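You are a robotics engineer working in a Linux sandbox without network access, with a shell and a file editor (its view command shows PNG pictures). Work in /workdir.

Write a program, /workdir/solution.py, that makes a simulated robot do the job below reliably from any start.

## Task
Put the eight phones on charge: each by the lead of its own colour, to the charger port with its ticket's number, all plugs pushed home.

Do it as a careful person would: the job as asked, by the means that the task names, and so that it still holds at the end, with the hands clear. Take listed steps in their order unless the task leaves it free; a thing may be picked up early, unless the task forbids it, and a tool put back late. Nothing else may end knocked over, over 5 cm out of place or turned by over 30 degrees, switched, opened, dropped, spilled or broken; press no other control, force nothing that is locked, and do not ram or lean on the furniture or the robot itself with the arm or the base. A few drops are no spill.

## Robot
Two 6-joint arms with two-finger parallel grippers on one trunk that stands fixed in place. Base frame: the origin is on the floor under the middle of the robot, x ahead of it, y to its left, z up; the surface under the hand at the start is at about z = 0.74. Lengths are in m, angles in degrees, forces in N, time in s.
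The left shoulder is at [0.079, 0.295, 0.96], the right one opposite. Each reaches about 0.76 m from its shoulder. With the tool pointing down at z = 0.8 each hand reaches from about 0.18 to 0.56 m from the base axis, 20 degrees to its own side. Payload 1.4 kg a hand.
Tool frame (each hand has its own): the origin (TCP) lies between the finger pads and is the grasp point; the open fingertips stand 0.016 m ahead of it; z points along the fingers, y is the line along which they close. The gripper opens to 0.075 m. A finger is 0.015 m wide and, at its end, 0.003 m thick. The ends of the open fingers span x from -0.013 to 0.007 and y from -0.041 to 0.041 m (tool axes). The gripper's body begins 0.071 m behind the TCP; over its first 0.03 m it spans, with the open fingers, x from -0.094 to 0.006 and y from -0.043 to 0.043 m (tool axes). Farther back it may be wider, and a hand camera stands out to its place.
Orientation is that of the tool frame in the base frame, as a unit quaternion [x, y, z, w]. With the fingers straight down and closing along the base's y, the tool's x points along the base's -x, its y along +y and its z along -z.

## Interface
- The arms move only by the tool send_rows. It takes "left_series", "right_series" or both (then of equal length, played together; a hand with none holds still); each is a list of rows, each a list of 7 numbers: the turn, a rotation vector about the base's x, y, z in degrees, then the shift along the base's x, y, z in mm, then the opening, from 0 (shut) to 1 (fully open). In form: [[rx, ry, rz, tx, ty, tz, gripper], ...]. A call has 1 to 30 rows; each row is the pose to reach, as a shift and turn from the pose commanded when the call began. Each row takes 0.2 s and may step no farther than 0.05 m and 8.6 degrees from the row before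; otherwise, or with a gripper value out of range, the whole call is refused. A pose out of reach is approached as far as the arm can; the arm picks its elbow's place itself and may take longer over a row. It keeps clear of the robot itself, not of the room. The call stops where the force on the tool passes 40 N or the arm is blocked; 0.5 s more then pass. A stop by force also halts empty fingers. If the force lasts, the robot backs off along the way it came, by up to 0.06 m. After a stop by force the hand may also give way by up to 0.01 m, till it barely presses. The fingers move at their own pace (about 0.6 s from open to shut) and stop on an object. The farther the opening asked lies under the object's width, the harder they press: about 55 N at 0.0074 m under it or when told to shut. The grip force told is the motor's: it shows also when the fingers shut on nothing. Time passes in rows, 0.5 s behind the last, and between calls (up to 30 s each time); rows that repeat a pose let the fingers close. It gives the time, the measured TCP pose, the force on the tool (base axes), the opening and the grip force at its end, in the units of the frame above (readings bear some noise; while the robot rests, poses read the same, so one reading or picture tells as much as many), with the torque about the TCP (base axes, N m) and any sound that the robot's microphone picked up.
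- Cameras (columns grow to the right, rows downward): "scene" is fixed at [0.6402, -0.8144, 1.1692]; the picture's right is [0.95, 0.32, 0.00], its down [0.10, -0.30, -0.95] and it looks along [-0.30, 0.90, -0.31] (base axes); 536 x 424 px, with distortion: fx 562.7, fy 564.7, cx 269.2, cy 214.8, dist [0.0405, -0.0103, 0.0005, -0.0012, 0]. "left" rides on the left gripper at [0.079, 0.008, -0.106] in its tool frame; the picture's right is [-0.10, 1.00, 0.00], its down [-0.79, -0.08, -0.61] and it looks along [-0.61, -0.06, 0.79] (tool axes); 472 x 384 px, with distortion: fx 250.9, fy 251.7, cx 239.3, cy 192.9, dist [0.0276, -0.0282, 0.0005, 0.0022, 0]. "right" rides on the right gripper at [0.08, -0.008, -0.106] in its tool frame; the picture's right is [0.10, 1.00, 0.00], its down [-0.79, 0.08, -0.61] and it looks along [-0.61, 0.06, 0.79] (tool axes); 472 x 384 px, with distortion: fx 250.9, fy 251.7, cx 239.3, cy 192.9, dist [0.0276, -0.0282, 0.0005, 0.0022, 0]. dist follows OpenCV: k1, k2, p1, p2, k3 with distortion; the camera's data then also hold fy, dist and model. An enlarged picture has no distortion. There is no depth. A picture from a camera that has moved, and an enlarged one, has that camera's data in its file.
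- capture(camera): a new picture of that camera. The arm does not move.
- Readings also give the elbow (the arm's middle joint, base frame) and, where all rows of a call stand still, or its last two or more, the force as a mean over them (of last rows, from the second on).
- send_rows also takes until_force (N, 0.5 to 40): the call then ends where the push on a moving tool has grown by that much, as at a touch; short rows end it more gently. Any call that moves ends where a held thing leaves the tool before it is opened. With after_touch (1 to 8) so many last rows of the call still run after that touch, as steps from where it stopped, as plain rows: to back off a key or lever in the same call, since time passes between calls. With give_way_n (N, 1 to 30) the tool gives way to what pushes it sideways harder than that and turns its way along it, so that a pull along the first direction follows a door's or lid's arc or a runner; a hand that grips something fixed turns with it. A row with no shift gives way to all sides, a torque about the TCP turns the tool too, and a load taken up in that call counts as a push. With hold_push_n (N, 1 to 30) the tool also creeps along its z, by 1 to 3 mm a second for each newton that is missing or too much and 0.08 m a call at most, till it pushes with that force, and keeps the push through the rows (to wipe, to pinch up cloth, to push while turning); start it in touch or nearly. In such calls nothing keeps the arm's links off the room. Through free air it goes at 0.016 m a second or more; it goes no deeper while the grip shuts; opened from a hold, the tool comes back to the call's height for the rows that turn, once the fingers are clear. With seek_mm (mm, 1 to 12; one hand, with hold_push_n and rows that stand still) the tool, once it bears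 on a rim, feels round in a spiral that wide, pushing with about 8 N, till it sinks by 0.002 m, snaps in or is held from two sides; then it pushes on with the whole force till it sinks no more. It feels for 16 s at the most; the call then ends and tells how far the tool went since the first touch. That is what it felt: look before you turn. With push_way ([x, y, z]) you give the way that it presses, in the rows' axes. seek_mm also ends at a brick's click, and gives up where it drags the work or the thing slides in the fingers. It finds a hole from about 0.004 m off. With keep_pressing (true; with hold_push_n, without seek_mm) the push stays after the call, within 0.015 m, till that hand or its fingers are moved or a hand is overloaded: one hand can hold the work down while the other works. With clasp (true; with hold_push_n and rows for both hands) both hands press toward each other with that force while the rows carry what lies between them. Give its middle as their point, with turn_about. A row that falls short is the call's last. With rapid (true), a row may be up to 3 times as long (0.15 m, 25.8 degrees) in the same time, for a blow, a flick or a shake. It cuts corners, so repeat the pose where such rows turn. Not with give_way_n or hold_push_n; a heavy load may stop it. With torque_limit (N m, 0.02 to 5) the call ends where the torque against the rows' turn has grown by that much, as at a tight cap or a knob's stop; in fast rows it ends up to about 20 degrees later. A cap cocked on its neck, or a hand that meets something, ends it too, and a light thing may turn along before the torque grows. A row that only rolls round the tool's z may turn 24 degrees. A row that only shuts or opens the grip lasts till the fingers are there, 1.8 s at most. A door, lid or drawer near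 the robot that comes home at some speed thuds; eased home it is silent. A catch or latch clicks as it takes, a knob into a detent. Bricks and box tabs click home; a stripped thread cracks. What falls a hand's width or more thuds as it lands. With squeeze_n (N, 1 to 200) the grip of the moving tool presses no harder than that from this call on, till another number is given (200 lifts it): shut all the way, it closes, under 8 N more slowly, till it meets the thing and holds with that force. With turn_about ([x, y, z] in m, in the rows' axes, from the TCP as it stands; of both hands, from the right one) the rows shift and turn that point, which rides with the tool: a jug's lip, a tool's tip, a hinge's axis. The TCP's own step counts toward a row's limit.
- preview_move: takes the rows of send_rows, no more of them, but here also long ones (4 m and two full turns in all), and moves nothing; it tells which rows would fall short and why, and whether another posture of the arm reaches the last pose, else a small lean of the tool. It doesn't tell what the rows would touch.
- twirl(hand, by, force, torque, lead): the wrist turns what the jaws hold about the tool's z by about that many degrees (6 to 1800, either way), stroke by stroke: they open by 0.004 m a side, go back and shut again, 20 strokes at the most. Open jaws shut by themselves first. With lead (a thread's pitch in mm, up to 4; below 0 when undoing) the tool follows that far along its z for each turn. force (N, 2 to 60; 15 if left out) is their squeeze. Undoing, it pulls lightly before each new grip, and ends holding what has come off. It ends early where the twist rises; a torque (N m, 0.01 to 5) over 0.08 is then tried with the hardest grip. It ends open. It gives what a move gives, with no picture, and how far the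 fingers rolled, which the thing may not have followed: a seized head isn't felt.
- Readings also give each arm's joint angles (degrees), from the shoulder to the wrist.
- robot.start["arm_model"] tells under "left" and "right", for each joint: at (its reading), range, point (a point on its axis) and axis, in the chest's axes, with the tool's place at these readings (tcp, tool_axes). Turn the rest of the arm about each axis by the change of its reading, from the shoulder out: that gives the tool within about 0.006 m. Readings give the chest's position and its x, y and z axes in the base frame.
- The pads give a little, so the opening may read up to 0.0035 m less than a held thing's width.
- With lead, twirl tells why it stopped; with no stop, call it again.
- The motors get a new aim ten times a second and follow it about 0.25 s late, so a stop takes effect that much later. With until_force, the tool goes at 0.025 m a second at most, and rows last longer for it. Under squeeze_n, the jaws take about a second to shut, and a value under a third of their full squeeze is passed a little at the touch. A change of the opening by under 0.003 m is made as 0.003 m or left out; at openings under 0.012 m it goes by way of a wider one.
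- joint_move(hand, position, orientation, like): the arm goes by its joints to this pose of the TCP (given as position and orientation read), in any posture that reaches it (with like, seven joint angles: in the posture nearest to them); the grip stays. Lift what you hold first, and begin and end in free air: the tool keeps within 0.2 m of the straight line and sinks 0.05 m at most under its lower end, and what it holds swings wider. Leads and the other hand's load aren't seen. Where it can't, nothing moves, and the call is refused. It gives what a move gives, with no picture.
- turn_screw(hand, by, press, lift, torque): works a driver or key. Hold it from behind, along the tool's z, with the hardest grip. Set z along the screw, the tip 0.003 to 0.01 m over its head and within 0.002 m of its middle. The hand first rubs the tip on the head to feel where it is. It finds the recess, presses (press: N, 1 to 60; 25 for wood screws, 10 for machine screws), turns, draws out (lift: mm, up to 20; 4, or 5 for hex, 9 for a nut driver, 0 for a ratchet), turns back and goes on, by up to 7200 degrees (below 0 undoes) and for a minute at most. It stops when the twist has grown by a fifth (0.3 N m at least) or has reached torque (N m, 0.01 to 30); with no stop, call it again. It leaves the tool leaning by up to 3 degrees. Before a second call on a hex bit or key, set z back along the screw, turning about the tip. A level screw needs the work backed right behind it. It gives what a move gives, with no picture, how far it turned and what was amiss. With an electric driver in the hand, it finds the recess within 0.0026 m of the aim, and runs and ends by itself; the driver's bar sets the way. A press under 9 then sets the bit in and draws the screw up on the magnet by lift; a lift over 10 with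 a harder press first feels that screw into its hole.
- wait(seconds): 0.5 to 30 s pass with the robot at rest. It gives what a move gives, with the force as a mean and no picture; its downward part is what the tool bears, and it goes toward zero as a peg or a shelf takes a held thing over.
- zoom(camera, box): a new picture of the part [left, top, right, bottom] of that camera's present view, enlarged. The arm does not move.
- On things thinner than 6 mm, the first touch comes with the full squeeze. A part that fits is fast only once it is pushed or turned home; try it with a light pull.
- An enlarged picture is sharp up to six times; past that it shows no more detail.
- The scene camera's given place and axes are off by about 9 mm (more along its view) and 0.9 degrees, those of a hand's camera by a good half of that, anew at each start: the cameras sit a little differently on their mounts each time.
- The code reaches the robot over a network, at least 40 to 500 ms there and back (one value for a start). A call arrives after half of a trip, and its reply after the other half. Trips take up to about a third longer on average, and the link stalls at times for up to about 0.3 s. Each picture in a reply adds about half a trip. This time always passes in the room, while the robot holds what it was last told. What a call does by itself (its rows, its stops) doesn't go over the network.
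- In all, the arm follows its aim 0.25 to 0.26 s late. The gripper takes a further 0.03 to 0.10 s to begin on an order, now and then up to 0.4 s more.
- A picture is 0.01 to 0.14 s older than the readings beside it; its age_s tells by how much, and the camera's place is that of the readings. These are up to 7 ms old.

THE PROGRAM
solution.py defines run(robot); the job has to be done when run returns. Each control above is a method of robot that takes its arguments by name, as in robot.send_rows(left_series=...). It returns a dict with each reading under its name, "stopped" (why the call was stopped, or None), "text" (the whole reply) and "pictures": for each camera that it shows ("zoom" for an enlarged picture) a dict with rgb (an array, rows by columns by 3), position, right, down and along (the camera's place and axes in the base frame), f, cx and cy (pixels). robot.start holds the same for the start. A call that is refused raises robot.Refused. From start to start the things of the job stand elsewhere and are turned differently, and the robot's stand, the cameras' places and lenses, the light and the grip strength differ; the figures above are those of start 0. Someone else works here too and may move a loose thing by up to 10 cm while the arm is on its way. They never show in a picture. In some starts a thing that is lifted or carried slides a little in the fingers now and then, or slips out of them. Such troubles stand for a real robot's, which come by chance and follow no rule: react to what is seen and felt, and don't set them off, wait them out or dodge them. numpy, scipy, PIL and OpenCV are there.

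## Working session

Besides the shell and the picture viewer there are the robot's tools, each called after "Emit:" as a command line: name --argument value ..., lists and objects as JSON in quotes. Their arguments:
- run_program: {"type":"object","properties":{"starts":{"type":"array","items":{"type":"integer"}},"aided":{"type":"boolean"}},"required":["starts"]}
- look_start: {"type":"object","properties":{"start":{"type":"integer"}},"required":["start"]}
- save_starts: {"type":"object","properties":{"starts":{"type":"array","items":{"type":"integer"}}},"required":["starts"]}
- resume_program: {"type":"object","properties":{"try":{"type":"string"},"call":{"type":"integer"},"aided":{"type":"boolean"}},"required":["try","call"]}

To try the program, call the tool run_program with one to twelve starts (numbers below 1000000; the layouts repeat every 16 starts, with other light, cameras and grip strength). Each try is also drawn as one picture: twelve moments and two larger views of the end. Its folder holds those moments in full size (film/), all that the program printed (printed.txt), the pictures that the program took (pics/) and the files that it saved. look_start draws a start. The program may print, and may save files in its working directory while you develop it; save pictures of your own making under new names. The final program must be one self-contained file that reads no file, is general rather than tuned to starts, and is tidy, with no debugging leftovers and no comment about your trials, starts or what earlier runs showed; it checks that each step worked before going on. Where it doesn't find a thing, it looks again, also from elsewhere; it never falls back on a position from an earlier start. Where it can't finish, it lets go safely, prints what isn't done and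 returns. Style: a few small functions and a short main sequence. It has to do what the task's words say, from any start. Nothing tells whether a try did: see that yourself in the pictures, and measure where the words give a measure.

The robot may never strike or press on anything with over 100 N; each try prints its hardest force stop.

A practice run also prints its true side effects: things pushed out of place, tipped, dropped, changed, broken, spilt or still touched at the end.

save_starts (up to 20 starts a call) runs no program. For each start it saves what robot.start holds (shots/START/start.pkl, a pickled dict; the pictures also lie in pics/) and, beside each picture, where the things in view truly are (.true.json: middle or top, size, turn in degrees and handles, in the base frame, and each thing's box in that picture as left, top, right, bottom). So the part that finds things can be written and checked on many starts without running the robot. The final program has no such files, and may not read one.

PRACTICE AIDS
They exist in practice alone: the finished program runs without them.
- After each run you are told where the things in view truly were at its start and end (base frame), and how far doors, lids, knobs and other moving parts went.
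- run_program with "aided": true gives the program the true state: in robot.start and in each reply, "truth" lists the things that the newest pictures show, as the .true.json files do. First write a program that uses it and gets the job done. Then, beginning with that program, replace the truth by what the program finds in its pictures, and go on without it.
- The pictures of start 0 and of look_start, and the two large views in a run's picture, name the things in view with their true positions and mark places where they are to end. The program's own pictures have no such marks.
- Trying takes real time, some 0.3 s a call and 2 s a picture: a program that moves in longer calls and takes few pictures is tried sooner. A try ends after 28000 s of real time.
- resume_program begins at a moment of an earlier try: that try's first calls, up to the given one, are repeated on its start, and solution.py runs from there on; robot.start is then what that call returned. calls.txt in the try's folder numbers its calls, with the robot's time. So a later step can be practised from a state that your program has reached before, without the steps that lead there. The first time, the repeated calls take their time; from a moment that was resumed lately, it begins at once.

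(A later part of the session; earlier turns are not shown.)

```bash
cd /workdir; cat src/a_core.py
```

```text
"""Put eight phones on charge.

All places are in the rack's frame: the origin lies on the table under the middle of the charger's
front, x runs into the rack, y along it to the left, z up. Each hand camera finds its own place
from the ports and labels, and each arm learns from that how far its readings are off.
"""
from collections import namedtuple
from itertools import cycle

import cv2
import numpy as np
from scipy.optimize import linear_sum_assignment
from scipy.spatial.transform import Rotation

X, Y, Z = np.eye(3)
DEG = np.pi / 180
TABLE = 0.74

# The rack, slot by slot from the left.
SPACING = 0.082
ROW = (3.5 - np.arange(8)) * SPACING
MARKS = {
    "port": np.array([[0.0, y, 0.020] for y in ROW]),
    "label": np.array([[0.015, y, 0.038] for y in ROW]),
    "socket": np.array([[0.0441, y - 0.028, 0.0575] for y in ROW]),
}
TICKETS = np.array([[0.0836, y - 0.028, 0.0632] for y in ROW])

# The rear corner of the fingertips, in the tool's frame.
TIP = np.array([0.006, 0.0, 0.016])
OPENING = 0.075


class Trouble(Exception):
    """A step didn't work."""


# ---------------------------------------------------------------- geometry

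def pose(turn=(0, 0, 0), shift=(0, 0, 0)):
    matrix = np.eye(4)
    matrix[:3, :3] = cv2.Rodrigues(np.array(turn, float))[0]
    matrix[:3, 3] = shift
    return matrix


def inverse(matrix):
    return np.linalg.inv(matrix)


def carry(matrix, points):
    return np.asarray(points) @ matrix[:3, :3].T + matrix[:3, 3]


def gap(start, goal):
    """The turn and the shift that lead from one pose to another, in the outer frame's axes."""
    turn = Rotation.from_matrix(goal[:3, :3] @ start[:3, :3].T).as_rotvec()
    return np.r_[turn, goal[:3, 3] - start[:3, 3]]


def shifted(matrix, shift):
    return pose(shift=shift) @ matrix


def line(start, goal, speed, turning=7.5 * DEG):
    """The poses that lead to a goal in even steps."""
    way = gap(start, goal)
    count = int(max(np.linalg.norm(way[:3]) / turning, np.linalg.norm(way[3:]) / speed)) + 1
    return [pose(way[:3] * part, start[:3, 3] + way[3:] * part) @ shifted(start, -start[:3, 3])
            for part in np.arange(1, count + 1) / count]


def hand_pose(tip, pitch, yaw=0.0):
    """The tool with its fingertips at a place, leaning forward from straight down by pitch."""
    return pose(Z * yaw, tip) @ pose(Y * (np.pi - pitch)) @ pose(shift=-TIP)


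def hand_yaw(tool):
    return np.arctan2(-tool[0, 1], tool[1, 1])


def refine(mean, cov, misfit, start=None, scales=(30, 10, 4, 2, 2)):
    """The likeliest state and its covariance, from a prior and misfits in units of their noise."""
    state = np.array(mean if start is None else start, float)
    prior = info = np.linalg.inv(cov)
    for scale in scales:
        miss = misfit(state)
        slope = np.array([misfit(state + step) - miss for step in np.eye(len(state)) * 1e-6]).T * 1e6
        weight = 1 / (1 + (miss / scale) ** 2)
        info = prior + slope.T @ (weight[:, None] * slope)
        state -= np.linalg.solve(info, slope.T @ (weight * miss) + prior @ (state - mean))
    return state, np.linalg.inv(info)


def disc(size):
    return cv2.getStructuringElement(cv2.MORPH_ELLIPSE, (size, size))


def peak_offset(before, at, after):
    return (before - after) / (2 * np.minimum(before - 2 * at + after, -1e-9))


# ---------------------------------------------------------------- pictures

class View:
    """A picture, its lens, and the pose of its camera."""

    def __init__(self, picture, place):
        self.rgb = picture["rgb"].astype(np.float32)
        self.focal = np.array([picture["f"], picture.get("fy", picture["f"])], float)
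        self.centre = np.array([picture["cx"], picture["cy"]]) - 0.5
        self.dist = np.array(picture.get("dist", np.zeros(5)), float)
        self.place = place

    def project(self, points, place=None):
        local = carry(inverse(self.place if place is None else place), points)
        x, y = np.moveaxis(local[..., :2] / np.maximum(local[..., 2:], 1e-3), -1, 0)
        k1, k2, p1, p2, k3 = self.dist
        r2 = np.minimum(x * x + y * y, 2.0)
        grow = 1 + r2 * (k1 + r2 * (k2 + r2 * k3))
        u = x * grow + 2 * p1 * x * y + p2 * (r2 + 2 * x * x)
        v = y * grow + 2 * p2 * x * y + p1 * (r2 + 2 * y * y)
        return np.stack([u, v], -1) * self.focal + self.centre

    def holds(self, pixels, margin=0):
        size = np.array(self.rgb.shape[1::-1])
        return np.all((pixels >= margin) & (pixels <= size - 1 - margin), axis=-1)

    def pixel_size(self, point):
        return max(carry(inverse(self.place), point)[2], 1e-3) / self.focal[0]

    def sample(self, pixels, image=None):
        return cv2.remap(self.rgb if image is None else image, pixels.astype(np.float32), None,
                         cv2.INTER_LINEAR)

    def flatten(self, points, image=None):
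        """What the picture shows at a grid of places."""
        return self.sample(self.project(points), image)


def grid(centre, across, up, columns, rows):
    """Places round a centre, so many steps to each side."""
    a, b = np.meshgrid(np.arange(-columns, columns + 1), np.arange(-rows, rows + 1))
    return centre + a[..., None] * across + b[..., None] * up


def mark_pattern(kind, step):
    """How a mark of the rack looks, the part of it that counts, and its upright direction."""
    half, up = {"port": ((0.010, 0.0057), Z), "socket": ((0.0072, 0.0035), Z),
                "label": ((0.019, 0.0148), X)}[kind]
    spots = np.abs(grid(0, X * step, Y * step, int(half[0] / step), int(half[1] / step)))

    def box(width, height):
        inside = np.clip((np.array([width, height]) / 2 - spots[..., :2]) / step + 0.5, 0, 1)
        return inside.prod(-1).astype(np.float32)

    if kind == "port":
        return box(0.0145, 0.0069) - 1.15 * box(0.013, 0.0053), box(1, 1), up
    if kind == "socket":
        return -box(0.0088, 0.0034), box(1, 1), up
    return box(0.0277, 0.0248), 1 - np.ceil(box(0.016, 0.023)), up


def mark_scores(view, kind, centre, reach):
    """Places within reach (across, up) of a centre, and how like a mark the picture is at each."""
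    size = view.pixel_size(centre)
    step = max(size / 2, 0.0004 if kind == "label" else 0.00015, min(reach) / 60)
    pattern, mask, up = mark_pattern(kind, step)
    tall = step / np.linalg.norm(view.project(centre + up * step) - view.project(centre))
    pattern = cv2.GaussianBlur(pattern, (0, 0), 0.7 * size / step, sigmaY=min(0.7 * tall / step, 8))
    columns, rows = (np.array(reach) / step).astype(int) + 1
    spots = grid(centre, Y * step, up * step, columns + pattern.shape[1] // 2, rows + pattern.shape[0] // 2)
    flat = view.flatten(spots)
    flat = flat.max(2) if kind == "socket" else flat.mean(2)
    scores = cv2.matchTemplate(flat, pattern, cv2.TM_CCOEFF_NORMED, mask=mask)
    scores[~(np.abs(scores) <= 1)] = 0
    return grid(centre, Y * step, up * step, columns, rows), scores


def find_mark(view, kind, centre, reach):
    """The pixel of a mark that should lie within reach of a place, or None."""
    if not view.holds(view.project(centre), 4) or view.pixel_size(centre) * view.focal[0] < 0.05:
        return None
    spots, scores = mark_scores(view, kind, centre, (reach, reach))
    i, j = np.unravel_index(scores.argmax(), scores.shape)
    if scores[i, j] < 0.84 or not (0 < i < len(scores) - 1 and 0 < j < len(scores[0]) - 1):
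        return None
    return view.project(spots[i, j] + (spots[i, j + 1] - spots[i, j]) * peak_offset(*scores[i, j - 1:j + 2])
                        + (spots[i + 1, j] - spots[i, j]) * peak_offset(*scores[i - 1:i + 2, j]))


def find_fingertip(view, pixel, reach):
    """The end of a dark finger near a pixel, against the mat. Fingers point up the picture."""
    corner = np.maximum(pixel - reach, 0).astype(int)
    window = cv2.GaussianBlur(view.rgb, (0, 0), 1.0)[corner[1]:int(pixel[1]) + reach, corner[0]:int(pixel[0]) + reach]
    mat = np.median(view.rgb[:int(pixel[1])], axis=(0, 1))
    relative = window / mat
    grey = relative[..., 1] < 0.955 * relative[..., ::2].mean(2)
    dark = grey & (relative[..., 1] < 0.8) & (np.ptp(window, axis=2) < 0.3 * window.max(2))
    parts = cv2.connectedComponents(cv2.morphologyEx(dark.astype(np.uint8), cv2.MORPH_OPEN, disc(5)))[1]
    rows, columns = np.nonzero(parts == np.bincount(parts[-1], minlength=2)[1:].argmax() + 1)
    if not len(rows) or rows.min() == 0:
        return None
    end = rows <= rows.min() + 2
    return corner + [columns[end].mean(), rows[end].mean() - 1.5]


# ---------------------------------------------------------------- the arms

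class Arm:
    """One arm, with a running estimate of how its true pose differs from its readings."""

    JOINTS = [0, 1, 3, 4, 5, 6]
    # The estimate: joint offsets, sag under gravity, the camera's mount, the rack's place, play.
    OFFSET, SAG, MOUNT, RACK, PLAY = slice(0, 6), slice(6, 9), slice(9, 15), slice(15, 19), slice(19, 25)
    PLAY_SIZE = np.r_[[0.25 * DEG] * 3, [0.001] * 3]
    DOUBT = np.r_[[0.01 * DEG, 0.7 * DEG, 0.7 * DEG, 2.5 * DEG, 2 * DEG, 2.5 * DEG], [0.02, 0.03, 0.06],
                  [0.7 * DEG] * 3, [0.005, 0.005, 0.009], [8 * DEG, 0.05, 0.05, 0.004], PLAY_SIZE]

    def __init__(self, robot, side):
        self.robot, self.side, self.sign = robot, side, 1 if side == "left" else -1
        start, model = robot.start, robot.start["arm_model"][side]
        self.axes = np.array(model["axis"])[self.JOINTS]
        self.axes /= np.linalg.norm(self.axes, axis=1, keepdims=True)
        self.points = np.array(model["point"])[self.JOINTS]
        self.home = np.array(model["at"])[self.JOINTS] * DEG
        self.limits = np.array(model["range"])[self.JOINTS] * DEG
        self.chest = pose(shift=start["chest position"])
        self.tool = pose(Rotation.from_matrix(np.array(model["tool_axes"]).T).as_rotvec(), model["tcp"])
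        self.lens = start["pictures"][side]
        turn = Rotation.from_matrix(np.array([self.lens[k] for k in ("right", "down", "along")]).T)
        self.mount = inverse(self.chest @ self.tool) @ pose(turn.as_rotvec(), self.lens["position"])
        self.state, self.cov = np.zeros(25), np.diag(self.DOUBT ** 2)
        self.state[self.RACK] = [0, 0.52, 0.1, TABLE]
        self.joints, self.reply, self.opening = self.home, start, OPENING
        self.parked, self.heard, self.white, self.colours = False, set(), np.ones(3), None

    def call(self, control, **arguments):
        try:
            reply = getattr(self.robot, control)(**arguments)
        except self.robot.Refused as refusal:
            raise Trouble(str(refusal))
        self.heard |= {sound for sound in ("snap", "pop") if sound in reply["text"]}
        return reply

    def chain(self, joints):
        """The tool's pose in the base frame, and each joint's axis and a point on it."""
        link, axes, points = self.chest, [], []
        for axis, point, angle in zip(self.axes, self.points, joints - self.home):
            axes.append(link[:3, :3] @ axis)
            points.append(carry(link, point))
            turn = pose(axis * angle)
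            turn[:3, 3] = point - turn[:3, :3] @ point
            link = link @ turn
        return link @ self.tool, np.array(axes), np.array(points)

    def levers(self, joints):
        tool, axes, points = self.chain(joints)
        weight = (tool[:3, 3] + points[5]) / 2
        return (np.cross(weight - points[1:4], -Z) * axes[1:4]).sum(1) - [0.35, 0.25, 0.0]

    def base(self, state=None):
        """The robot's base frame, seen from the rack."""
        rack = (self.state if state is None else state)[self.RACK]
        return inverse(pose(Z * rack[0], rack[1:]))

    def true_pose(self, joints=None, state=None, levers=None):
        joints = self.joints if joints is None else joints
        state = self.state if state is None else state
        levers = self.levers(joints) if levers is None else levers
        bent = joints + state[self.OFFSET] + np.r_[0, state[self.SAG] * levers, 0, 0]
        return self.base(state) @ self.chain(bent)[0] @ pose(*state[self.PLAY].reshape(2, 3))

    def camera_on_tool(self, state=None):
        return self.mount @ pose(*(self.state if state is None else state)[self.MOUNT].reshape(2, 3))

    def camera(self):
        return self.true_pose() @ self.camera_on_tool()

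    def solve(self, goal):
        """The joint readings at which the tool truly has a pose, or None if it is out of reach."""
        joints = np.array([0, 30, 100, 30, 90, 0]) * DEG
        for _ in range(30):
            miss = gap(self.true_pose(joints), goal)
            if np.abs(miss).max() < 2e-5:
                inside = (joints > self.limits[:, 0] + 3 * DEG) & (joints < self.limits[:, 1] - 3 * DEG)
                return joints if inside.all() and joints[2] > 28 * DEG else None
            tool, axes, points = self.chain(joints)
            turn = self.base()[:3, :3].T
            slope = np.hstack([axes @ turn, np.cross(axes, tool[:3, 3] - points) @ turn]).T
            step = np.linalg.solve(slope.T @ slope + 1e-6 * np.eye(6), slope.T @ miss)
            joints = joints + step / max(1, np.abs(step).max() / 0.4)
        return None

    def note(self, reply):
        """Take in new readings. The farther the arm went, the less is known of its play."""
        joints = np.array(reply[self.side + "_joint angles"])[self.JOINTS] * DEG
        keep = np.ones(25)
        keep[self.PLAY] = 0.85 * np.exp(-np.abs(joints - self.joints).max() / (25 * DEG))
        self.state = self.state * keep
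        self.cov = self.cov * np.outer(keep, keep) + np.diag((1 - keep ** 2) * self.DOUBT ** 2)
        self.joints, self.reply = joints, reply

    def reading(self, name):
        return np.array(self.reply[f"{self.side}_{name}"])

    def play(self, way):
        """Go from the first of some poses, in the readings' terms, through the others: one a row."""
        for first in range(0, len(way) - 1, 30):
            steps = [gap(way[first], goal) for goal in way[first + 1:first + 31]]
            rows = [np.r_[step[:3] / DEG, step[3:] * 1000, self.opening / OPENING].round(4).tolist() for step in steps]
            self.note(self.call("send_rows", **{self.side + "_series": rows}))
            if self.reply["stopped"]:
                raise Trouble(self.reply["stopped"])

    def reach(self, goal):
        joints = self.solve(goal)
        if joints is None:
            raise Trouble("out of reach")
        return joints

    def move(self, *goals, speed=0.035, rest=1):
        """Go through true poses in straight lines."""
        way = [self.chain(self.joints)[0]]
        for goal in goals:
            way += line(way[-1], self.chain(self.reach(goal))[0], speed)
        self.play(way + way[-1:] * rest)

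    def set_opening(self, width):
        self.opening = width
        self.play([np.eye(4)] * 2)

    def learn(self, view, points, pixels, noise):
        """Correct the estimate so that known places fall on their pixels."""
        levers = self.levers(self.joints)

        def misfit(state):
            place = self.true_pose(state=state, levers=levers) @ self.camera_on_tool(state)
            return (view.project(points, place) - pixels).ravel() / noise
        return refine(self.state, self.cov, misfit)

    def locate(self, view):
        """Find the camera's place from the marks in its picture. Gives how many it found."""
        settled, found = (self.state, self.cov), []
        for reach, kinds in ((0.02, ["label"]), (0.012, ["label"]), (0.005, MARKS), (0.002, MARKS)):
            marks = [(point, find_mark(view, kind, point, reach)) for kind in kinds for point in MARKS[kind]]
            found = [(point, pixel) for point, pixel in marks if pixel is not None]
            if found:
                self.state, self.cov = settled
                self.state, self.cov = self.learn(view, *map(np.array, zip(*found)), 0.2)
                view.place = self.camera()
        return len(found)

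    def capture(self):
        return View(self.call("capture", camera=self.side)["pictures"][self.side], self.camera())

    def look(self):
        view = self.capture()
        self.locate(view)
        return view

    def zoom(self, point, times):
        """An enlarged picture round a place."""
        view = View(self.lens, self.camera())
        size = np.array(view.rgb.shape[1::-1])
        corner = np.clip(view.project(point) - size / times / 2, 0, size - size / times)
        box = [int(value) for value in (*corner, *(corner + size / times))]
        return View(self.call("zoom", camera=self.side, box=box)["pictures"]["zoom"], view.place)

    def assume_rack(self, view, shift, state, cov):
        """Start afresh from an earlier estimate, with the rack moved along by a shift."""
        place = shifted(view.place, -shift)
        rack = self.state[self.RACK] + np.r_[0, self.base()[:3, :3].T @ shift]
        self.state, self.cov, view.place = state.copy(), cov, place
        self.state[self.RACK] = rack
        return self.locate(view)

    def find_rack(self):
        """Lock on to the label ahead, then count along the row to its end on this arm's side."""
        state, cov = self.state.copy(), self.cov
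        end, outward = MARKS["label"][0 if self.sign > 0 else -1], self.sign * SPACING * Y
        for x, y in ((0.33, 0.15), (0.30, 0.22), (0.28, 0.1), (0.36, 0.28), (0.25, 0.2)):
            self.state, self.cov = state.copy(), cov
            self.move(self.base() @ hand_pose([x, 0.1 + self.sign * y, 0.93], 35 * DEG))
            view = self.capture()
            ahead = np.r_[view.place[:2, 3] + [0.32, -self.sign * 0.03], end[2]]
            spots, scores = mark_scores(view, "label", ahead, (0.08, 0.16))
            shifts = spots[np.unravel_index(scores.argmax(), scores.shape)] - MARKS["label"]
            if self.assume_rack(view, min(shifts, key=np.linalg.norm), state, cov) < 7:
                continue
            last = max(n for n in range(-7, 8) if n == -7 or find_mark(view, "label", end + n * outward, 0.008) is not None)
            if view.holds(view.project(end + (last + 1) * outward), 12):
                if self.assume_rack(view, last * outward, state, cov) >= 8:
                    return view
        raise Trouble("the charger wasn't found")

    def find_fingers(self):
        """Find how the camera sits on the hand from where it sees the open fingertips."""
        corners = TIP + np.outer([-1, 1], Y) * (self.reading("width") / 2 + 0.0023)
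        view = self.zoom(carry(self.true_pose(), TIP), 2.0)
        expected = view.project(corners, self.camera_on_tool())
        pixels = [find_fingertip(view, pixel, 60) for pixel in expected]
        if any(pixel is None for pixel in pixels):
            return False

        def misfit(state):
            return (view.project(corners, self.camera_on_tool(state)) - pixels).ravel() / 0.8
        state, cov = refine(self.state, self.cov, misfit, scales=(1e3,) * 3)
        if np.abs(misfit(state)).max() > 3 or np.abs(state[self.MOUNT][3:]).max() > 0.03:
            return False
        self.state, self.cov = state, cov
        return True
```

```bash
cd /workdir; cat src/b_plugs.py
```

```text
# ---------------------------------------------------------------- phones and colours

def chroma(rgb):
    """Hue and saturation as a point in a plane, with greys at the origin."""
    red, green, blue = np.moveaxis(rgb / (rgb.max(-1, keepdims=True) + 0.03), -1, 0)
    return np.stack([red - (green + blue) / 2, 0.866 * (green - blue)], -1)


def label_white(view):
    patches = [view.flatten(grid(label, Y * 0.001, X * 0.001, 11, 9)).reshape(-1, 3)
               for label in MARKS["label"] if view.holds(view.project(label), 15)]
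    return np.median([np.percentile(patch, 80, axis=0) for patch in patches], axis=0)


def digit_shape(view, centre, half_width, half_length):
    """The big dark figure on a white card that lies flat, scaled to a common height."""
    step = 0.00025
    card = view.flatten(grid(centre, Y * step, X * step, int(half_width / step), int(half_length / step))).mean(2)
    ink = 1 - np.clip(card / np.percentile(card, 80), 0, 1)
    _, parts, stats, _ = cv2.connectedComponentsWithStats((ink > 0.4).astype(np.uint8))
    if len(stats) < 2:
        return np.zeros(28 * 36)
    left, top, width, height, _ = stats[1 + stats[1:, cv2.CC_STAT_AREA].argmax()]
    spots = grid([left + (width - 1) / 2, top + (height - 1) / 2], X[:2] * height / 32, Y[:2] * height / 32, 14, 17)
    shape = cv2.GaussianBlur(view.sample(spots, ink), (0, 0), 1.2).ravel()
    return (shape - shape.mean()) / np.linalg.norm(shape - shape.mean())


def phone_colour(view, slot):
    return np.median(view.flatten(grid(TICKETS[slot] - X * 0.031, Y * 0.001, X * 0.001, 20, 3)), axis=(0, 1))


def read_rack(arms):
    """For each phone, its colour and the slot of the port whose number is on its ticket."""
    for height in (0.14, 0.12, 0.16):
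        colours, tickets, labels = [], [], []
        for slot in range(8):
            arm = arms[slot // 4]
            if slot % 2 == 0:
                take_turn(arm, arms)
                arm.move(hand_pose([-0.03, ROW[slot] - 0.055, height], 30 * DEG))
                arm.white = label_white(arm.look())
            view = arm.zoom((MARKS["label"][slot] * 2 + TICKETS[slot]) / 3, 2.8)
            colours.append(phone_colour(view, slot) / arm.white)
            tickets.append(digit_shape(view, TICKETS[slot], 0.016, 0.02))
            labels.append(digit_shape(view, MARKS["label"][slot], 0.0115, 0.0112))
        alike = np.array(tickets) @ np.array(labels).T
        ports = linear_sum_assignment(-alike)[1]
        if alike[range(8), ports].min() > 0.75:
            return np.array(colours), ports
    raise Trouble("the tickets couldn't be read")


def colour_masks(view, white, colours):
    """For each lead, how much each pixel looks like it. The last of the colours is the mat's."""
    rgb = cv2.GaussianBlur(view.rgb, (0, 0), 0.6) / np.float32(white)
    tint = chroma(rgb)
    apart = np.array([np.hypot(tint[..., 0] - a, tint[..., 1] - b) for a, b in np.float32(chroma(colours))])
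    masks = [np.clip(0.5 + (np.delete(apart, lead, 0).min(0) - apart[lead]) / 0.08, 0, 1) for lead in range(8)]
    # The white lead is told from grey things by its brightness against the mat.
    pale = np.linalg.norm(chroma(colours), axis=1).argmin()
    mat = rgb[..., 1][apart[-1] < 0.04]
    bright = rgb.min(-1) / (np.median(mat) if len(mat) > 0.1 * apart[0].size else np.percentile(rgb, 97) / 2)
    masks[pale] = np.clip(masks[pale] + np.clip(bright - 1.3, 0, 1) * 3 * (apart[pale] < 0.16), 0, 1)
    masks[pale] *= np.clip((bright - 0.75) / 0.35, 0, 1)
    return np.float32(masks)


# ---------------------------------------------------------------- plugs

class Shape:
    """A kind of plug. Its frame: the middle of the body's front, x along the tongue, z up."""

    def __init__(self, length, width, height, tongue):
        self.length, self.width, self.height, self.tongue = length, width, height, tongue
        angles = np.array([0, 45, 90, 90, 135, 180, 180, 225, 270, 270, 315, 360]) * DEG
        corners = np.repeat([[1, 1], [-1, 1], [-1, -1], [1, -1]], 3, axis=0) * (np.array([width, height]) / 2 - 0.0014)
        ring = np.c_[np.cos(angles), np.sin(angles)]
        self.body = np.vstack([np.c_[np.full(12, x), corners + ring * radius]
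                               for x, radius in ((0, 0.0014), (0.001 - length, 0.0014), (-length, 0.0005))])
        self.boot = np.vstack([np.c_[np.full(12, -length - x), ring * radius] for x, radius in ((0, 0.0035), (0.008, 0.0023), (0.012, 0.0018))])

    def lying(self, x, y, yaw, on_edge=False):
        return pose(Z * yaw, [x, y, (self.width if on_edge else self.height) / 2]) @ pose(X * on_edge * np.pi / 2)


ALL_ROUND = np.arange(0, 360, 10) * DEG
WIDE, SLIM = Shape(0.026, 0.017, 0.0095, 0.009), Shape(0.026, 0.013, 0.0085, 0.006)


def paint(size, *point_sets):
    """The pixels that some convex outlines cover."""
    canvas = np.zeros(size, np.uint8)
    for points in point_sets:
        cv2.fillConvexPoly(canvas, cv2.convexHull(np.round(points * 16).astype(np.int32)), 1, shift=4)
    return canvas


def match_plug(view, mask, shape, centre, reach, yaws, on_edge=False):
    """The lying pose near a place that best covers the mask, and how well it does."""
    step, half, eye = 0.001, 32, view.place[:3, 3]
    centre = np.r_[centre[:2], 0.0045]
    spots = grid(centre, X * step, Y * step, half + int(reach / step), half + int(reach / step))
    flat = view.flatten(spots, mask) * (spots[..., 0] < 0.012)
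    best = (-1, None)
    for yaw in yaws:
        place = shape.lying(*centre[:2], yaw, on_edge) @ pose(shift=X * shape.length / 2)
        rays = [carry(place, part) - eye for part in (shape.body, shape.boot)]
        body, boot = [(eye + ray * (centre[2] - eye[2]) / ray[:, 2:] - centre)[:, :2] / step + half for ray in rays]
        inside = paint((2 * half + 1,) * 2, body, boot)
        around = cv2.dilate(paint(inside.shape, body), disc(9)) & ~inside
        scores = cv2.matchTemplate(flat, np.float32((inside - 1.0 * around) / inside.sum()), cv2.TM_CCORR)
        i, j = np.unravel_index(scores.argmax(), scores.shape)
        if scores[i, j] - 0.05 * on_edge > best[0]:
            best = scores[i, j] - 0.05 * on_edge, shifted(place, spots[i + half, j + half] - centre)
    return best


def outline_points(view, shape, place):
    """Points round the body's outline, in the plug's frame, and the outward direction at each."""
    pixels = view.project(carry(place, shape.body))
    hull = cv2.convexHull(pixels.astype(np.float32), returnPoints=False).ravel()
    boot = cv2.convexHull(view.project(carry(place, shape.boot)).astype(np.float32))
    size, points, normals = view.pixel_size(place[:3, 3]), [], []
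    for first, second in zip(hull, np.roll(hull, -1)):
        along = pixels[second] - pixels[first]
        normal = np.array([along[1], -along[0]]) / max(np.linalg.norm(along), 1e-6)
        count = int(np.linalg.norm(along) * size / 0.0006 + 0.5)
        for part in (np.arange(count) + 0.5) / max(count, 1):
            if cv2.pointPolygonTest(boot, tuple(pixels[first] + part * along), True) * size < -0.001:
                points.append(shape.body[first] * (1 - part) + shape.body[second] * part)
                normals.append(normal * np.sign(normal @ (pixels[first] - pixels.mean(0))))
    return np.array(points), np.array(normals)


def between_fingers(view, shape, place, tool, points):
    """Which points of a held plug the fingers don't hide."""
    eye = carry(inverse(place), view.place[:3, 3])
    depth = carry(inverse(tool) @ place, np.vstack([eye, points]))[:, 0] - TIP[0]
    passing = eye[1] + (points[:, 1] - eye[1]) * depth[0] / (depth[0] - depth[1:])
    return (depth[1:] > 0.001) | (np.abs(passing) < shape.width / 2 - 0.0008)


def edges_near(view, mask, pixels, normals, reach):
    """Where the mask, or else any even patch, ends near each pixel, and whether it clearly does."""
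    steps = np.arange(-2 * reach - 6, 2 * reach + 7) / 2
    places = pixels[:, None] + steps[:, None] * normals[:, None]
    kernel = np.array([[1, 2, 2, 2, 2, 2, 0, -2, -2, -2, -2, -2, -1]], np.float32) / 11
    contrast = np.abs(cv2.filter2D(np.log(view.sample(places) + 15), -1, kernel)).max(2)
    drops = 0.6 * cv2.filter2D(view.sample(places, mask), -1, kernel) + 0.5 * np.tanh(contrast / 0.4)
    best = 6 + (drops - 0.2 * np.abs(steps) / reach)[:, 6:-6].argmax(1)
    rows = np.arange(len(pixels))
    fine = np.clip(peak_offset(*(drops[rows, best + k] for k in (-1, 0, 1))), -1, 1)
    return pixels + (steps[best] + fine / 2)[:, None] * normals, (drops[rows, best] > 0.25) & view.holds(pixels, 3)


def fit_plug(view, mask, shape, expected, doubt, tool=None):
    """The pose at which a plug's outline lies on the mask's, and the share of it that does.

    The doubt tells how far it may be turned and shifted from the expected pose, about its middle.
    The state's last number is how much wider than the plug its outline looks."""
    middle = pose(shift=-X * shape.length / 2)

    def placed(state):
        return expected @ middle @ pose(state[:3], state[3:6]) @ inverse(middle)
    state, size = np.zeros(7), view.pixel_size(expected[:3, 3])
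    # Dark fingers mirror the plug's colour, so dim pixels count less.
    value = cv2.GaussianBlur(view.rgb.max(2), (0, 0), 0.6)
    body = paint(mask.shape, view.project(carry(placed(state), shape.body))) * mask > 0.8
    mask = mask * np.clip(value / np.percentile(value[body], 30) / 0.6, 0, 1) ** 2 if body.any() else mask
    for reach in (0.004, 0.003, 0.0015, 0.001):
        points, normals = outline_points(view, shape, placed(state))
        if tool is not None:
            seen = between_fingers(view, shape, placed(state), tool, points)
            points, normals = points[seen], normals[seen]
        edges, clear = edges_near(view, mask, view.project(carry(placed(state), points)), normals, int(reach / size) + 2)

        def misfit(state):
            outside = ((view.project(carry(placed(state), points)) - edges) * normals).sum(1) * size
            return (outside + state[6]) * clear / 0.0004
        state = refine(np.zeros(7), np.diag(np.r_[doubt, 0.00015] ** 2), misfit, state, (reach / 0.0016,) * 2)[0]
    return placed(state), np.mean(clear & (np.abs(misfit(state)) < 0.75 + size / 0.0008))


def best_match(view, mask, shape, centre, yaws):
    return max((match_plug(view, mask, shape, centre, 0.014, yaws, on_edge) for on_edge in (False, True)),
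               key=lambda match: match[0])


def plug_spots(view, mask):
    """The few places on the table where the mask is thick and stands alone."""
    spots = grid(np.array([-0.16, view.place[1, 3], 0.0045]), X * 0.001, Y * 0.001, 160, 240)
    flat = view.flatten(spots, mask)
    flat -= cv2.dilate(cv2.erode(flat, disc(29)), disc(45)).clip(0, flat)
    thick = cv2.blur(flat, (13, 13)) - cv2.blur(flat, (61, 61))
    peaks = np.argwhere((thick > 0.25) & (thick == cv2.dilate(thick, disc(31))))
    return [spots[i, j] for i, j in sorted(peaks, key=lambda peak: -thick[tuple(peak)])[:5]]


def likely_plugs(view, mask, shape, rival):
    """Scores and poses of what may be a lying plug and looks no more like a rival kind, the best first."""
    found = []
    for spot in plug_spots(view, mask):
        own, other = [best_match(view, mask, kind, spot, ALL_ROUND) for kind in (shape, rival)]
        if own[0] >= max(other[0], 0.38) and view.holds(view.project(carry(own[1], shape.body)), 15).all():
            found.append(own)
    return sorted(found, key=lambda match: -match[0])


def bridged(cord):
    """Where a cord passes, seen or hidden: it runs on in a line to both sides. Pixels are millimetres."""
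    passing = np.zeros_like(cord)
    for angle in ALL_ROUND[:18]:
        for half_gap in (4, 7, 11, 15):
            steps = np.outer([-1, 1], half_gap + np.array([0, 3, 6])).ravel()
            kernel = np.zeros((45, 45), np.uint8)
            kernel[tuple(22 + np.int32(np.round(np.outer([np.sin(angle), np.cos(angle)], steps))))] = 1
            passing |= cv2.erode(cord, kernel, borderValue=0)
    return passing


def heading(place):
    return np.arctan2(place[1, 0], place[0, 0])


def wrapped(angle):
    return (angle + np.pi) % (2 * np.pi) - np.pi
```

```bash
cd /workdir; cat src/c_work.py
```

```text
# ---------------------------------------------------------------- getting ready

class Plug:
    """One end of a lead, and the mouth that it belongs in. Its lane is the line of the lead's port."""

    AIMS = np.array([[0, 0, 0], [0, 0, 0], [0, 0, -1], [0, 0, 0], [0, 0, 1], [0, 1, 0], [0, 0, 0], [0, -1, 0], [0, 0, -1]])

    def __init__(self, lead, shape, mouth, lane):
        self.lead, self.shape, self.mouth, self.lane, self.twin = lead, shape, mouth, lane, None
        self.place, self.home, self.in_mouth = shape.lying(-0.1, lane - 0.02, 0), False, False
        self.spots = grid(np.array([-0.11, lane, 0.002]), X * 0.002, Y * 0.002, 45, 110)
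        self.clutter = np.zeros(self.spots.shape[:2])
        self.tries, self.bend, self.waited_for, self.aims = 0, 0.0, [], cycle(self.AIMS * 0.0012)

    def __str__(self):
        return f"the {'charger' if self.shape is WIDE else 'phone'} end of the lead for phone {self.lead + 1} from the left"

    def lined_up(self, depth, up=0.0):
        """Its pose in line with its mouth, with the body's front at a depth."""
        return pose(shift=self.mouth + X * depth + Z * up)

    def middle(self, place):
        return carry(place, -X * self.shape.length / 2)


def take_turn(arm, arms):
    """Send the other arm out of the way."""
    for other in arms:
        if other is not arm and not other.parked:
            other.move(other.base() @ hand_pose([0.27, other.sign * 0.5, 0.97], 20 * DEG))
        other.parked = other is not arm


def look_from(arms, tip, pitch):
    """Take a picture with shut fingers at a place, by the arm on that side."""
    arm = arms[0] if carry(inverse(arms[0].base()), tip)[1] > 0 else arms[1]
    take_turn(arm, arms)
    arm.opening = 0
    while arm.solve(hand_pose(tip, pitch)) is None and pitch < 40 * DEG:
        pitch += 5 * DEG
    arm.move(hand_pose(tip, pitch))
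    return arm, arm.look()


def get_ready(arms):
    """Find the rack with both arms, read it, and list the plugs in the order of work."""
    mats = []
    for arm in arms:
        take_turn(arm, arms)
        view = arm.find_rack()
        mat = view.flatten(grid(np.array([-0.07, view.place[1, 3], 0]), X * 0.002, Y * 0.002, 25, 60))
        mats.append(np.median(mat, axis=(0, 1)) / label_white(view))
        for y in (0.12, 0.16, 0.08, 0.2):
            arm.move(hand_pose([-0.17, arm.sign * y, 0.07], 10 * DEG))
            if arm.find_fingers():
                break
        else:
            raise Trouble("the fingers weren't seen")
        arm.look()
    colours, ports = read_rack(arms)
    for arm in arms:
        arm.colours = np.vstack([colours, np.mean(mats, axis=0)])
    wides, slims = [], []
    for lead, (port, socket) in enumerate(zip(MARKS["port"][ports], MARKS["socket"])):
        wide, slim = Plug(lead, WIDE, port, port[1]), Plug(lead, SLIM, socket, port[1])
        wide.twin, slim.twin = slim, wide
        wides.append(wide)
        slims.append(slim)
    # Long loops go in last, so that they don't lie over plugs that are still to be taken.
    return sorted(wides, key=lambda plug: -plug.lane) + sorted(slims, key=lambda plug: abs(plug.mouth[1] - plug.lane))


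# ---------------------------------------------------------------- finding a plug

# Where the fingertips are held to look over the table: x, the way aside from the plug, and their lean.
OUTLOOKS = [(-0.168, 0, 15), (-0.21, 0, 0), (-0.168, 0.1, 15), (-0.168, -0.1, 15), (-0.08, 0, 10),
            (-0.2, 0.22, 5), (-0.2, -0.22, 5)]


class Covered(Trouble):
    """The lead of another plug lies on top."""


def overlap(view, masks, upper, lower):
    """Over how many square millimetres the loose part of one plug's lead hides another's."""
    spots = grid(np.array([-0.11, lower.lane, 0.002]), X * 0.001, Y * 0.001, 100, 200)
    top, below = [cv2.morphologyEx(np.uint8(view.flatten(spots, masks[plug.lead]) > 0.5), cv2.MORPH_OPEN, np.ones((2, 2)))
                  for plug in (upper, lower)]
    fixed = upper.twin.home & (spots[..., 0] > -0.09) & (np.abs(spots[..., 1] - upper.lane) < 0.015)
    return int((top * bridged(below))[~fixed].sum())


def check_on_top(view, masks, plug, waiting):
    """Lifting a lead would drag along any that lies on it, so that one has to go first."""
    for other in waiting:
        if abs(other.lane - plug.lane) < 0.2 and other not in plug.waited_for and plug not in other.waited_for:
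            if overlap(view, masks, other, plug) > overlap(view, masks, plug, other) + 8:
                plug.waited_for.append(other)
                raise Covered(other)


def note_clutter(view, masks, plug):
    """Note how full the table is round a plug, leaving out what would move with it."""
    layers = np.array([view.flatten(plug.spots, mask) for mask in masks])
    layers[plug.lead] *= np.linalg.norm(plug.spots - carry(plug.place, -X * 0.04), axis=2) > 0.06
    plug.clutter = cv2.blur(np.maximum(layers.max(0), 0.1 * ~view.holds(view.project(plug.spots))), (31, 21))


def see_closely(arm, plug, near, yaws):
    """A loose plug's pose from an enlarged picture, the share of its outline seen, and how crowded it lies."""
    shape, middle = plug.shape, plug.middle(near)
    view = arm.zoom(middle, min(np.linalg.norm(arm.camera()[:3, 3] - middle) / 0.046, 5))
    masks = colour_masks(view, arm.white, arm.colours)
    eye = view.place[:3, 3]
    _, start = best_match(view, masks[plug.lead], shape, eye + (middle - eye) * (eye[2] - 0.0045) / (eye[2] - middle[2]), yaws)
    place, share = fit_plug(view, masks[plug.lead], shape, start, np.r_[DEG, DEG, DEG, 0.0003, 0.0003, 0.0003]
                            + np.r_[np.abs(start[2, :3]) * 10 * DEG, (1 - np.abs(start[2, :3])) * 0.004])
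    if share < 0.85:
        propped, fuller = fit_plug(view, masks[plug.lead], shape, place, np.r_[[12 * DEG] * 3, 0.01, 0.006, 0.008])
        if fuller > max(share + 0.08, 0.6) and plug.middle(propped)[2] > 0.003:
            place, share = propped, fuller
    beside = [carry(place, grid(np.array([-0.017, side * (shape.width / 2 + 0.006), -0.002]), X * 0.0005, Y * 0.0005, 16, 8))
              for side in (-1, 1)]
    note_plug(plug, place); say('  see', arm.robot.tag, round(share, 2), sixv(gap(np.eye(4), place)), 'moved', mm(plug.middle(place) - middle))  #D
    return place, share, max(view.flatten(spots, masks.sum(0)).mean() for spots in beside) > 0.1


def search(arms, plug, waiting):
    """Look over the table for a plug, first where it is thought to lie. Doubtful finds are enlarged."""
    guess, best = plug.place[1, 3], 0.0
    for x, aside, pitch in OUTLOOKS:
        arms[0].robot.tag = 'table'  #D
        arm, view = look_from(arms, [x, np.clip(guess + aside, -0.33, 0.33), 0.16], pitch * DEG)
        masks = colour_masks(view, arm.white, arm.colours)
        if best == 0:
            check_on_top(view, masks, plug, waiting)
        mask, rival = masks[plug.lead], plug.twin.shape
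        if plug.twin.home:
            seated = paint(mask.shape, view.project(carry(plug.twin.place, rival.body)))
            mask, rival = mask * (1 - cv2.dilate(seated, disc(5))), plug.shape
        for score, place in likely_plugs(view, mask, plug.shape, rival)[:3]:
            note_plug(plug, place); say(' search', round(float(score), 2), sixv(gap(np.eye(4), place))); arm.robot.tag = 'check'  #D
            if score < 0.8 or plug.tries:
                place, score, _ = see_closely(arm, plug, place, ALL_ROUND)
            if score > best:
                best, plug.place = score, place
                note_clutter(view, masks, plug)
            if best > 0.6:
                return
    if best < 0.4:
        plug.place = plug.shape.lying(-0.1, plug.lane, 0)
        raise Trouble("it wasn't found")


def see_held(arm, plug, held):
    """Find how a plug sits in the hand, and check that it still sits well."""
    tool = arm.true_pose()
    view = arm.zoom(carry(tool @ held, -X * 0.008), 5)
    mask = colour_masks(view, arm.white, arm.colours)[plug.lead]
    doubt = np.r_[DEG, 5 * DEG, 0.7 * DEG, 0.003, 0.0005, 0.0015]
    place, share = fit_plug(view, mask, plug.shape, tool @ held, doubt, tool)
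    if share < 0.7:
        starts = [tool @ held @ pose(shift=X * slide) for slide in (-0.006, 0.006)] + [place]
        place, share = max((fit_plug(view, mask, plug.shape, start, doubt, tool) for start in starts), key=lambda fit: fit[1])
    note_plug(plug, place); say('  held', round(share, 2), sixv(gap(tool @ held, place)), 'tip', mm(carry(inverse(place) @ tool, TIP)))  #D
    if share < 0.45 or arm.reading("width") < 0.008 or not -0.028 < carry(inverse(place) @ tool, TIP)[0] < -0.0125:
        raise Trouble("it sits badly in the fingers")
    return inverse(tool) @ place


def see_seated(view, mask, plug):
    """Note whether a plug is home, or sits loose in its mouth, or isn't there."""
    starts = [plug.lined_up(-0.001), plug.lined_up(-0.005)] + [plug.lined_up(-0.002) @ pose(Z * yaw * DEG) for yaw in (-12, 12)]
    fits = [fit_plug(view, mask, plug.shape, start, np.r_[DEG, DEG, 4 * DEG, 0.003, 0.001, 0.0002]) for start in starts]
    place, share = max(fits, key=lambda fit: fit[1] + 0.1 * (fit is fits[0]))
    there = mask[paint(mask.shape, view.project(carry(place, plug.shape.body))) > 0].mean() > 0.55
    plug.home = there and place[0, 3] - plug.mouth[0] > -0.0016 and abs(heading(place)) < 4 * DEG
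    plug.in_mouth = there and not plug.home
    note_plug(plug, place); say(' inspect', NAMES[plug.lead], 'W' if plug.shape is WIDE else 's', round(share, 2), 'home' if plug.home else 'LOOSE' if there else 'MISSING', sixv(gap(plug.lined_up(0), place)))  #D
    if there:
        plug.place = place


def inspect(arms, plugs):
    """Look at the mouths of some plugs from above."""
    for slot in range(0, 8, 2):
        near = [plug for plug in plugs if abs(plug.mouth[1] - ROW[slot] + 0.055) < SPACING]
        if near:
            arms[0].robot.tag = 'inspect'  #D
            arm, _ = look_from(arms, [-0.035, ROW[slot] - 0.055, 0.13], 15 * DEG)
        for plug in near:
            view = arm.zoom(plug.middle(plug.lined_up(0)), 4.5)
            see_seated(view, colour_masks(view, arm.white, arm.colours)[plug.lead], plug)


# ---------------------------------------------------------------- taking and laying a plug

# A grip: how far the fingers lean forward, whether the hand is turned about, and how far behind the
# front of the plug's body they take it. Only the direct one serves for plugging in; the others are for
# drawing a plug out of a tight place by its cord, or for laying it where the direct one can take it.
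Grip = namedtuple("Grip", "pitch turn behind")
DIRECT = Grip(30 * DEG, 0.0, 0.019)
BY_CORD = [Grip(30 * DEG, 0.0, 0.042), Grip(30 * DEG, 0.0, 0.055)]
STEEP = [Grip(15 * DEG, 0.0, 0.018), Grip(0.0, 0.0, 0.017)]
BACKWARD = [Grip(pitch * DEG, np.pi, 0.008) for pitch in (0, 15, 30)]


def grip_pose(place, grip, height):
    """The hand over a plug, with its fingertips at a height."""
    return hand_pose(np.r_[carry(place, -X * grip.behind)[:2], height], grip.pitch, heading(place) + grip.turn)


def reaches(arm, place, grip):
    """Whether an arm can take or lay a plug there, with its camera off the rack and off the robot."""
    if grip.pitch > 20 * DEG and abs(wrapped(heading(place) + grip.turn)) > 105 * DEG:
        return False
    joints = arm.solve(grip_pose(place, grip, 0))
    return (joints is not None and (arm.chain(joints)[0] @ arm.mount)[0, 3] > 0.2
            and arm.solve(grip_pose(place, grip, 0.1)) is not None)


def opening_for(plug, grip, crowded):
    return 0.014 if grip in BY_CORD else plug.shape.width + (0.007 if crowded else 0.012)


def in_the_way(place, grip, opening, plugs):
    """How many points of the rack and of seated plugs lie where the open fingers would be."""
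    edges = [np.array([x, 0, z]) + np.outer(np.arange(-66, 67), Y * 0.005) for x, z in ((0, 0.038), (0.044, 0.064))]
    seated = [carry(plug.place, np.vstack([plug.shape.body, plug.shape.boot])) for plug in plugs if plug.home]
    ahead, aside, up = (TIP - carry(inverse(grip_pose(place, grip, 0.001)), np.vstack(edges + seated))).T
    front = np.interp(up, [0, 0.043, 0.065], [0.01, 0.043, 0.09])
    return np.sum((up > -0.002) & (ahead > -0.002) & (ahead < front) & (np.abs(aside) < opening / 2 + 0.005 + 0.12 * up))


def choose_grip(arms, plug, plugs):
    """The best arm and grip to take a plug as it lies."""
    side = carry(inverse(arms[0].base()), (plug.place[:3, 3] + plug.mouth) / 2)[1]
    arms = sorted(arms, key=lambda arm: (not reaches(arm, plug.lined_up(0.005), DIRECT), -arm.sign * side))
    grips = [DIRECT] if plug.in_mouth else [DIRECT] + BY_CORD * (plug.tries % 4 < 3) + STEEP + BACKWARD
    options = [(arm, grip) for grip in grips for arm in arms if reaches(arm, plug.place, grip)]
    if not options:
        raise Trouble("it lies out of reach")
    return min(options, key=lambda option: in_the_way(plug.place, option[1], opening_for(plug, option[1], True), plugs))


def grasp(arm, plug, grip, plugs):
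    """Shut the fingers on a plug, and give its pose in the hand.

    They come down shut and open just over it, so that cords in the air are kept out from between them."""
    def heights():
        return carry(plug.place, plug.shape.body)[:, 2]
    arm.opening, crowded = 0, True
    hover = plug.middle(plug.place)[2] + 0.016 + max(grip.behind, DIRECT.behind) / 2
    arm.move(grip_pose(plug.place, grip, 0.1), grip_pose(plug.place, grip, hover))
    arm.robot.tag = 'hover'  #D
    arm.look()
    yaws = heading(plug.place) + np.arange(-20, 21, 5) * DEG
    if not plug.in_mouth:
        place, share, crowded = see_closely(arm, plug, plug.place, yaws)
        if share < 0.38:
            raise Trouble("it has moved")
        plug.place = place
        crowded = crowded != (plug.tries % 3 == 2) or in_the_way(place, grip, opening_for(plug, grip, False), plugs) > 0
    arm.move(grip_pose(plug.place, grip, heights().max() + 0.004), speed=0.012)
    arm.set_opening(opening_for(plug, grip, crowded))
    arm.robot.tag = 'low'  #D
    arm.look()
    if not plug.in_mouth:
        place, share, _ = see_closely(arm, plug, plug.place, yaws)
        if share > 0.6 and np.linalg.norm(gap(plug.place, place)[3:]) > 0.002:
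            plug.place = place
            arm.move(grip_pose(place, grip, heights().max() + 0.004), speed=0.008)
    high = crowded and grip not in BY_CORD and not plug.in_mouth
    low = grip_pose(plug.place, grip, max(heights().min(), 0) + (0.0035 if high else 0.0008))
    arm.move(low, speed=0.008, rest=2)
    say('  down', sixv(gap(low, arm.true_pose())), crowded)  #D
    arm.set_opening(0)
    say('  width', arm.reading("width"), arm.reading("grip_force"))  #D
    held = inverse(arm.true_pose()) @ plug.place
    return pose(Y * np.arctan2(-held[2, 0], held[0, 0]), held[:3, 3] * [1, 0, 1])


def holds(arm, width, within=0.0014):
    return abs(arm.reading("width") + 0.0013 - width) < within


def resting_places(arm, plug, grip):
    """Poses to lay a plug down in, and the turn to each: those first that are empty and strain its cord least."""
    spots, clutter = plug.spots[::5, 25:71:5].reshape(-1, 3), plug.clutter[::5, 25:71:5].ravel()
    unfit = (np.abs(spots[:, 1]) > 0.33) | plug.twin.home & (np.linalg.norm(spots - plug.twin.mouth, axis=1) > 0.23)
    ahead, options = carry(inverse(arm.base()), spots)[:, 0], []
    for yaw in [wrapped(heading(plug.place))] + list(np.arange(-90, 91, 15) * DEG) * (grip not in BY_CORD):
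        bend = wrapped(yaw + grip.turn) - wrapped(heading(plug.place) + grip.turn)
        arc = 0.1 * np.array([np.sinc(bend / np.pi) - 1, np.sin(bend / 2) * np.sinc(bend / np.pi / 2), 0])
        easy = carry(pose(Z * heading(plug.place), plug.place[:3, 3]), arc - X * 0.038) + carry(pose(Z * yaw), X * 0.025)
        cost = (clutter + np.linalg.norm((spots - easy)[:, :2], axis=1) + 0.03 * abs(yaw) + 0.02 * abs(bend)
                + 0.1 * (bend * plug.bend > 1) + unfit + (ahead - 0.13 * np.cos(yaw) < 0.225))
        options += [(cost[n], plug.shape.lying(*spots[n, :2], yaw) @ pose(shift=X * plug.shape.length / 2), bend)
                    for n in cost.argsort()[:8]]
    return [option[1:] for option in sorted(options, key=lambda option: option[0])]


def put_down(arm, arms, plug, grip, plugs):
    """Lay a held plug flat on a free spot from which it can be taken and plugged in."""
    fit = [other for other in arms if reaches(other, plug.lined_up(0.005), DIRECT)]
    for place, bend in resting_places(arm, plug, grip):
        if (not in_the_way(place, grip, 0.03, plugs) and reaches(arm, place, grip)
                and any(reaches(other, place, DIRECT) for other in fit)):
            break
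    else:
        place, bend = plug.place, 0.0
    roll = 50 * DEG * (-1) ** plug.tries * (grip not in BY_CORD and holds(arm, plug.shape.height))
    tool, low = arm.true_pose(), place @ pose(X * roll) @ inverse(place) @ grip_pose(place, grip, 0.002)
    tip = carry(tool, TIP)
    height = tip[2] + 0.003 if grip in BY_CORD else max(tip[2] + 0.01, 0.04)
    lifted, over = shifted(tool, Z * (height - tip[2])), grip_pose(place, grip, height)
    halfway = hand_pose((carry(lifted, TIP) + carry(over, TIP)) / 2, grip.pitch, (hand_yaw(tool) + hand_yaw(over)) / 2)
    say(' putdown', sixv(gap(np.eye(4), place)), round(roll / DEG))  #D
    arm.move(lifted, halfway, over, shifted(low, Z * abs(roll) * 0.008), speed=0.012, rest=2)
    plug.place, plug.bend = place, bend


def release(arm):
    """Open the fingers a little and draw them up and away."""
    arm.set_opening(arm.opening or float(arm.reading("width")) + 0.012)
    tool = arm.true_pose()
    above = hand_pose(np.r_[carry(tool, TIP)[:2], 0.1], np.arcsin(-tool[2, 0]), hand_yaw(tool))
    arm.move(shifted(tool, Z * 0.02), above, speed=0.02, rest=0)


# ---------------------------------------------------------------- plugging in

STIFFNESS = np.array([250, 370, 350, 17, 13, 10])  # Of the joints, in N m per radian.


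def bring(arm, plug, held):
    """Carry a held plug over the other leads to the front of its mouth."""
    start, far = arm.true_pose() @ held, -plug.shape.tongue - 0.035
    clear = shifted(start, start[:3, 0] * -0.012 + Z * 0.008)
    way = [clear, shifted(clear, Z * (plug.mouth[2] + 0.03 - clear[2, 3])), plug.lined_up(far, 0.03), plug.lined_up(far)]
    arm.move(*[place @ inverse(held) for place in way], speed=0.018)


def line_up(arm, plug, held, aside):
    """Bring the tongue right in front of its mouth, looking on the way."""
    arm.robot.tag = 'near'  #D
    for depth in (-0.012, -0.003):
        arm.move(shifted(plug.lined_up(depth - plug.shape.tongue), aside) @ inverse(held), speed=0.01)
        arm.look()
        say('  near', sixv(gap(plug.lined_up(0), arm.true_pose() @ held)))  #D


def lean(arm, aim, place, held, force):
    """Hold a plug at a place and push it along with a force, by bending the soft joints that much.

    Gives the pose now commanded, which the next call takes as its aim."""
    joints = arm.reach(place @ inverse(held))
    tool, axes, points = arm.chain(joints)
    front = tool @ held
    goal = arm.chain(joints + (np.cross(front[:3, 3] - points, front[:3, 0] * force) * axes).sum(1) / STIFFNESS)[0]
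    arm.play([aim] + line(aim, goal, 0.008, 2 * DEG) + [goal] * 2)
    return goal


def push(arm, plug, held, aside):
    """Push ever harder till the plug snaps home, and ease off again. Gives whether it did."""
    aim = arm.chain(arm.joints)[0]
    arm.heard.discard("snap")
    try:
        for force in (0, 2, 5, 9, 13, 17, 20, 22, 24, 26):
            depth = np.interp(force, [0, 6, 20], [-plug.shape.tongue - 0.001, -0.0065, -0.003])
            if plug.in_mouth:
                depth = max(depth, plug.place[0, 3] - plug.mouth[0])
            aim = lean(arm, aim, shifted(plug.lined_up(depth), aside), held, force)
            miss, felt = (arm.true_pose() @ held)[:3, 3] - plug.mouth, arm.base()[:3, :3] @ arm.reading("mean force")
            say('  push', force, mm(miss), felt.round(1).tolist(), "snap" in arm.heard)  #D
            if "snap" in arm.heard or (np.abs(miss) > [0.02, 0.006, 0.009]).any():
                break
            aside = aside + felt * [0, 0.0005, 0.0002] * (force > 2)
    except Trouble:
        aim = arm.chain(arm.joints)[0]
    plug.in_mouth = True
    lean(arm, aim, plug.lined_up(0 if "snap" in arm.heard else -0.005), held, 0)
    return "snap" in arm.heard


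def insert(arm, plug, held):
    """Put a held plug home. If it misses, draw back and try again, with the aim varied a little."""
    for _ in range(3):
        aside = next(plug.aims) * (not plug.in_mouth)
        if not plug.in_mouth:
            arm.robot.tag = 'far'  #D
            arm.look()
            held = see_held(arm, plug, held)
            line_up(arm, plug, held, aside)
        if push(arm, plug, held, aside):
            plug.home, plug.in_mouth, plug.place = True, False, plug.lined_up(0)
            return
        arm.move(plug.lined_up(-plug.shape.tongue - 0.03) @ inverse(held), speed=0.008, rest=3)
        say('  pulled', mm((arm.true_pose() @ held)[:3, 3] - plug.mouth), arm.reading('force'))  #D
        plug.in_mouth = False
    raise Trouble("it didn't go home")


def plug_in(arms, plug, plugs, waiting):
    """Find a plug and put it home, or at least lay it better for the next try."""
    if plug.in_mouth and plug.tries:
        inspect(arms, [plug])
    if plug.home:
        return
    if not plug.in_mouth:
        search(arms, plug, waiting)
    arm, grip = choose_grip(arms, plug, plugs)
    say(' grip', arm.side, round(grip.pitch / DEG), round(grip.turn / DEG), grip.behind)  #D
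    take_turn(arm, arms)
    try:
        held = grasp(arm, plug, grip, plugs)
        level = plug.in_mouth or abs(plug.place[2, 0]) < 0.2
        if not (grip == DIRECT and level and holds(arm, plug.shape.width) and reaches(arm, plug.lined_up(0.005), grip)):
            raise Trouble("it has to be taken anew")
        arm.robot.tag = 'shut'  #D
        if not plug.in_mouth:
            held = see_held(arm, plug, held)
            bring(arm, plug, held)
        insert(arm, plug, held)
    except Trouble:
        body = holds(arm, plug.shape.width) or holds(arm, plug.shape.height)
        if arm.opening == 0 and not plug.in_mouth and (holds(arm, 0.005, 0.003) if grip in BY_CORD else body):
            put_down(arm, arms, plug, grip, plugs)
        raise
    finally:
        release(arm)


def work_through(arms, plugs, shape):
    """Plug in all of a kind, till one is heard to pop out. A lead that lies on top goes first,
    a plug that resists goes last."""
    queue = [plug for plug in plugs if plug.shape is shape and not plug.home and plug.tries < 16]
    while queue and not any("pop" in arm.heard for arm in arms):
        checkpoint(arms[0].robot, 'next', plugs=plugs)  #D
        plug = queue.pop(0)
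        say('PLUG', NAMES[plug.lead], 'wide' if plug.shape is WIDE else 'slim', plug.tries, 't', arms[0].robot.t)  #D
        try:
            plug_in(arms, plug, plugs, queue)
        except Covered as cover:
            say(' COVERED', NAMES[cover.args[0].lead])  #D
            queue.remove(cover.args[0])
            queue[:0] = [cover.args[0], plug]
        except Trouble:
            say(' TROUBLE', sys.exc_info()[1])  #D
            plug.tries += 1
            if plug.tries % 8:
                queue.insert(0 if plug.tries % 4 else len(queue), plug)


def charge_all(arms, plugs):
    """Do the charger's ends, then the phones', then look them over and redo any that aren't home."""
    for _ in range(8):
        work_through(arms, plugs, WIDE)
        overview(arms)  #D
        work_through(arms, plugs, SLIM)
        for arm in arms:
            arm.heard.clear()
        inspect(arms, plugs)
        if all(plug.home or plug.tries >= 16 for plug in plugs):
            return
```

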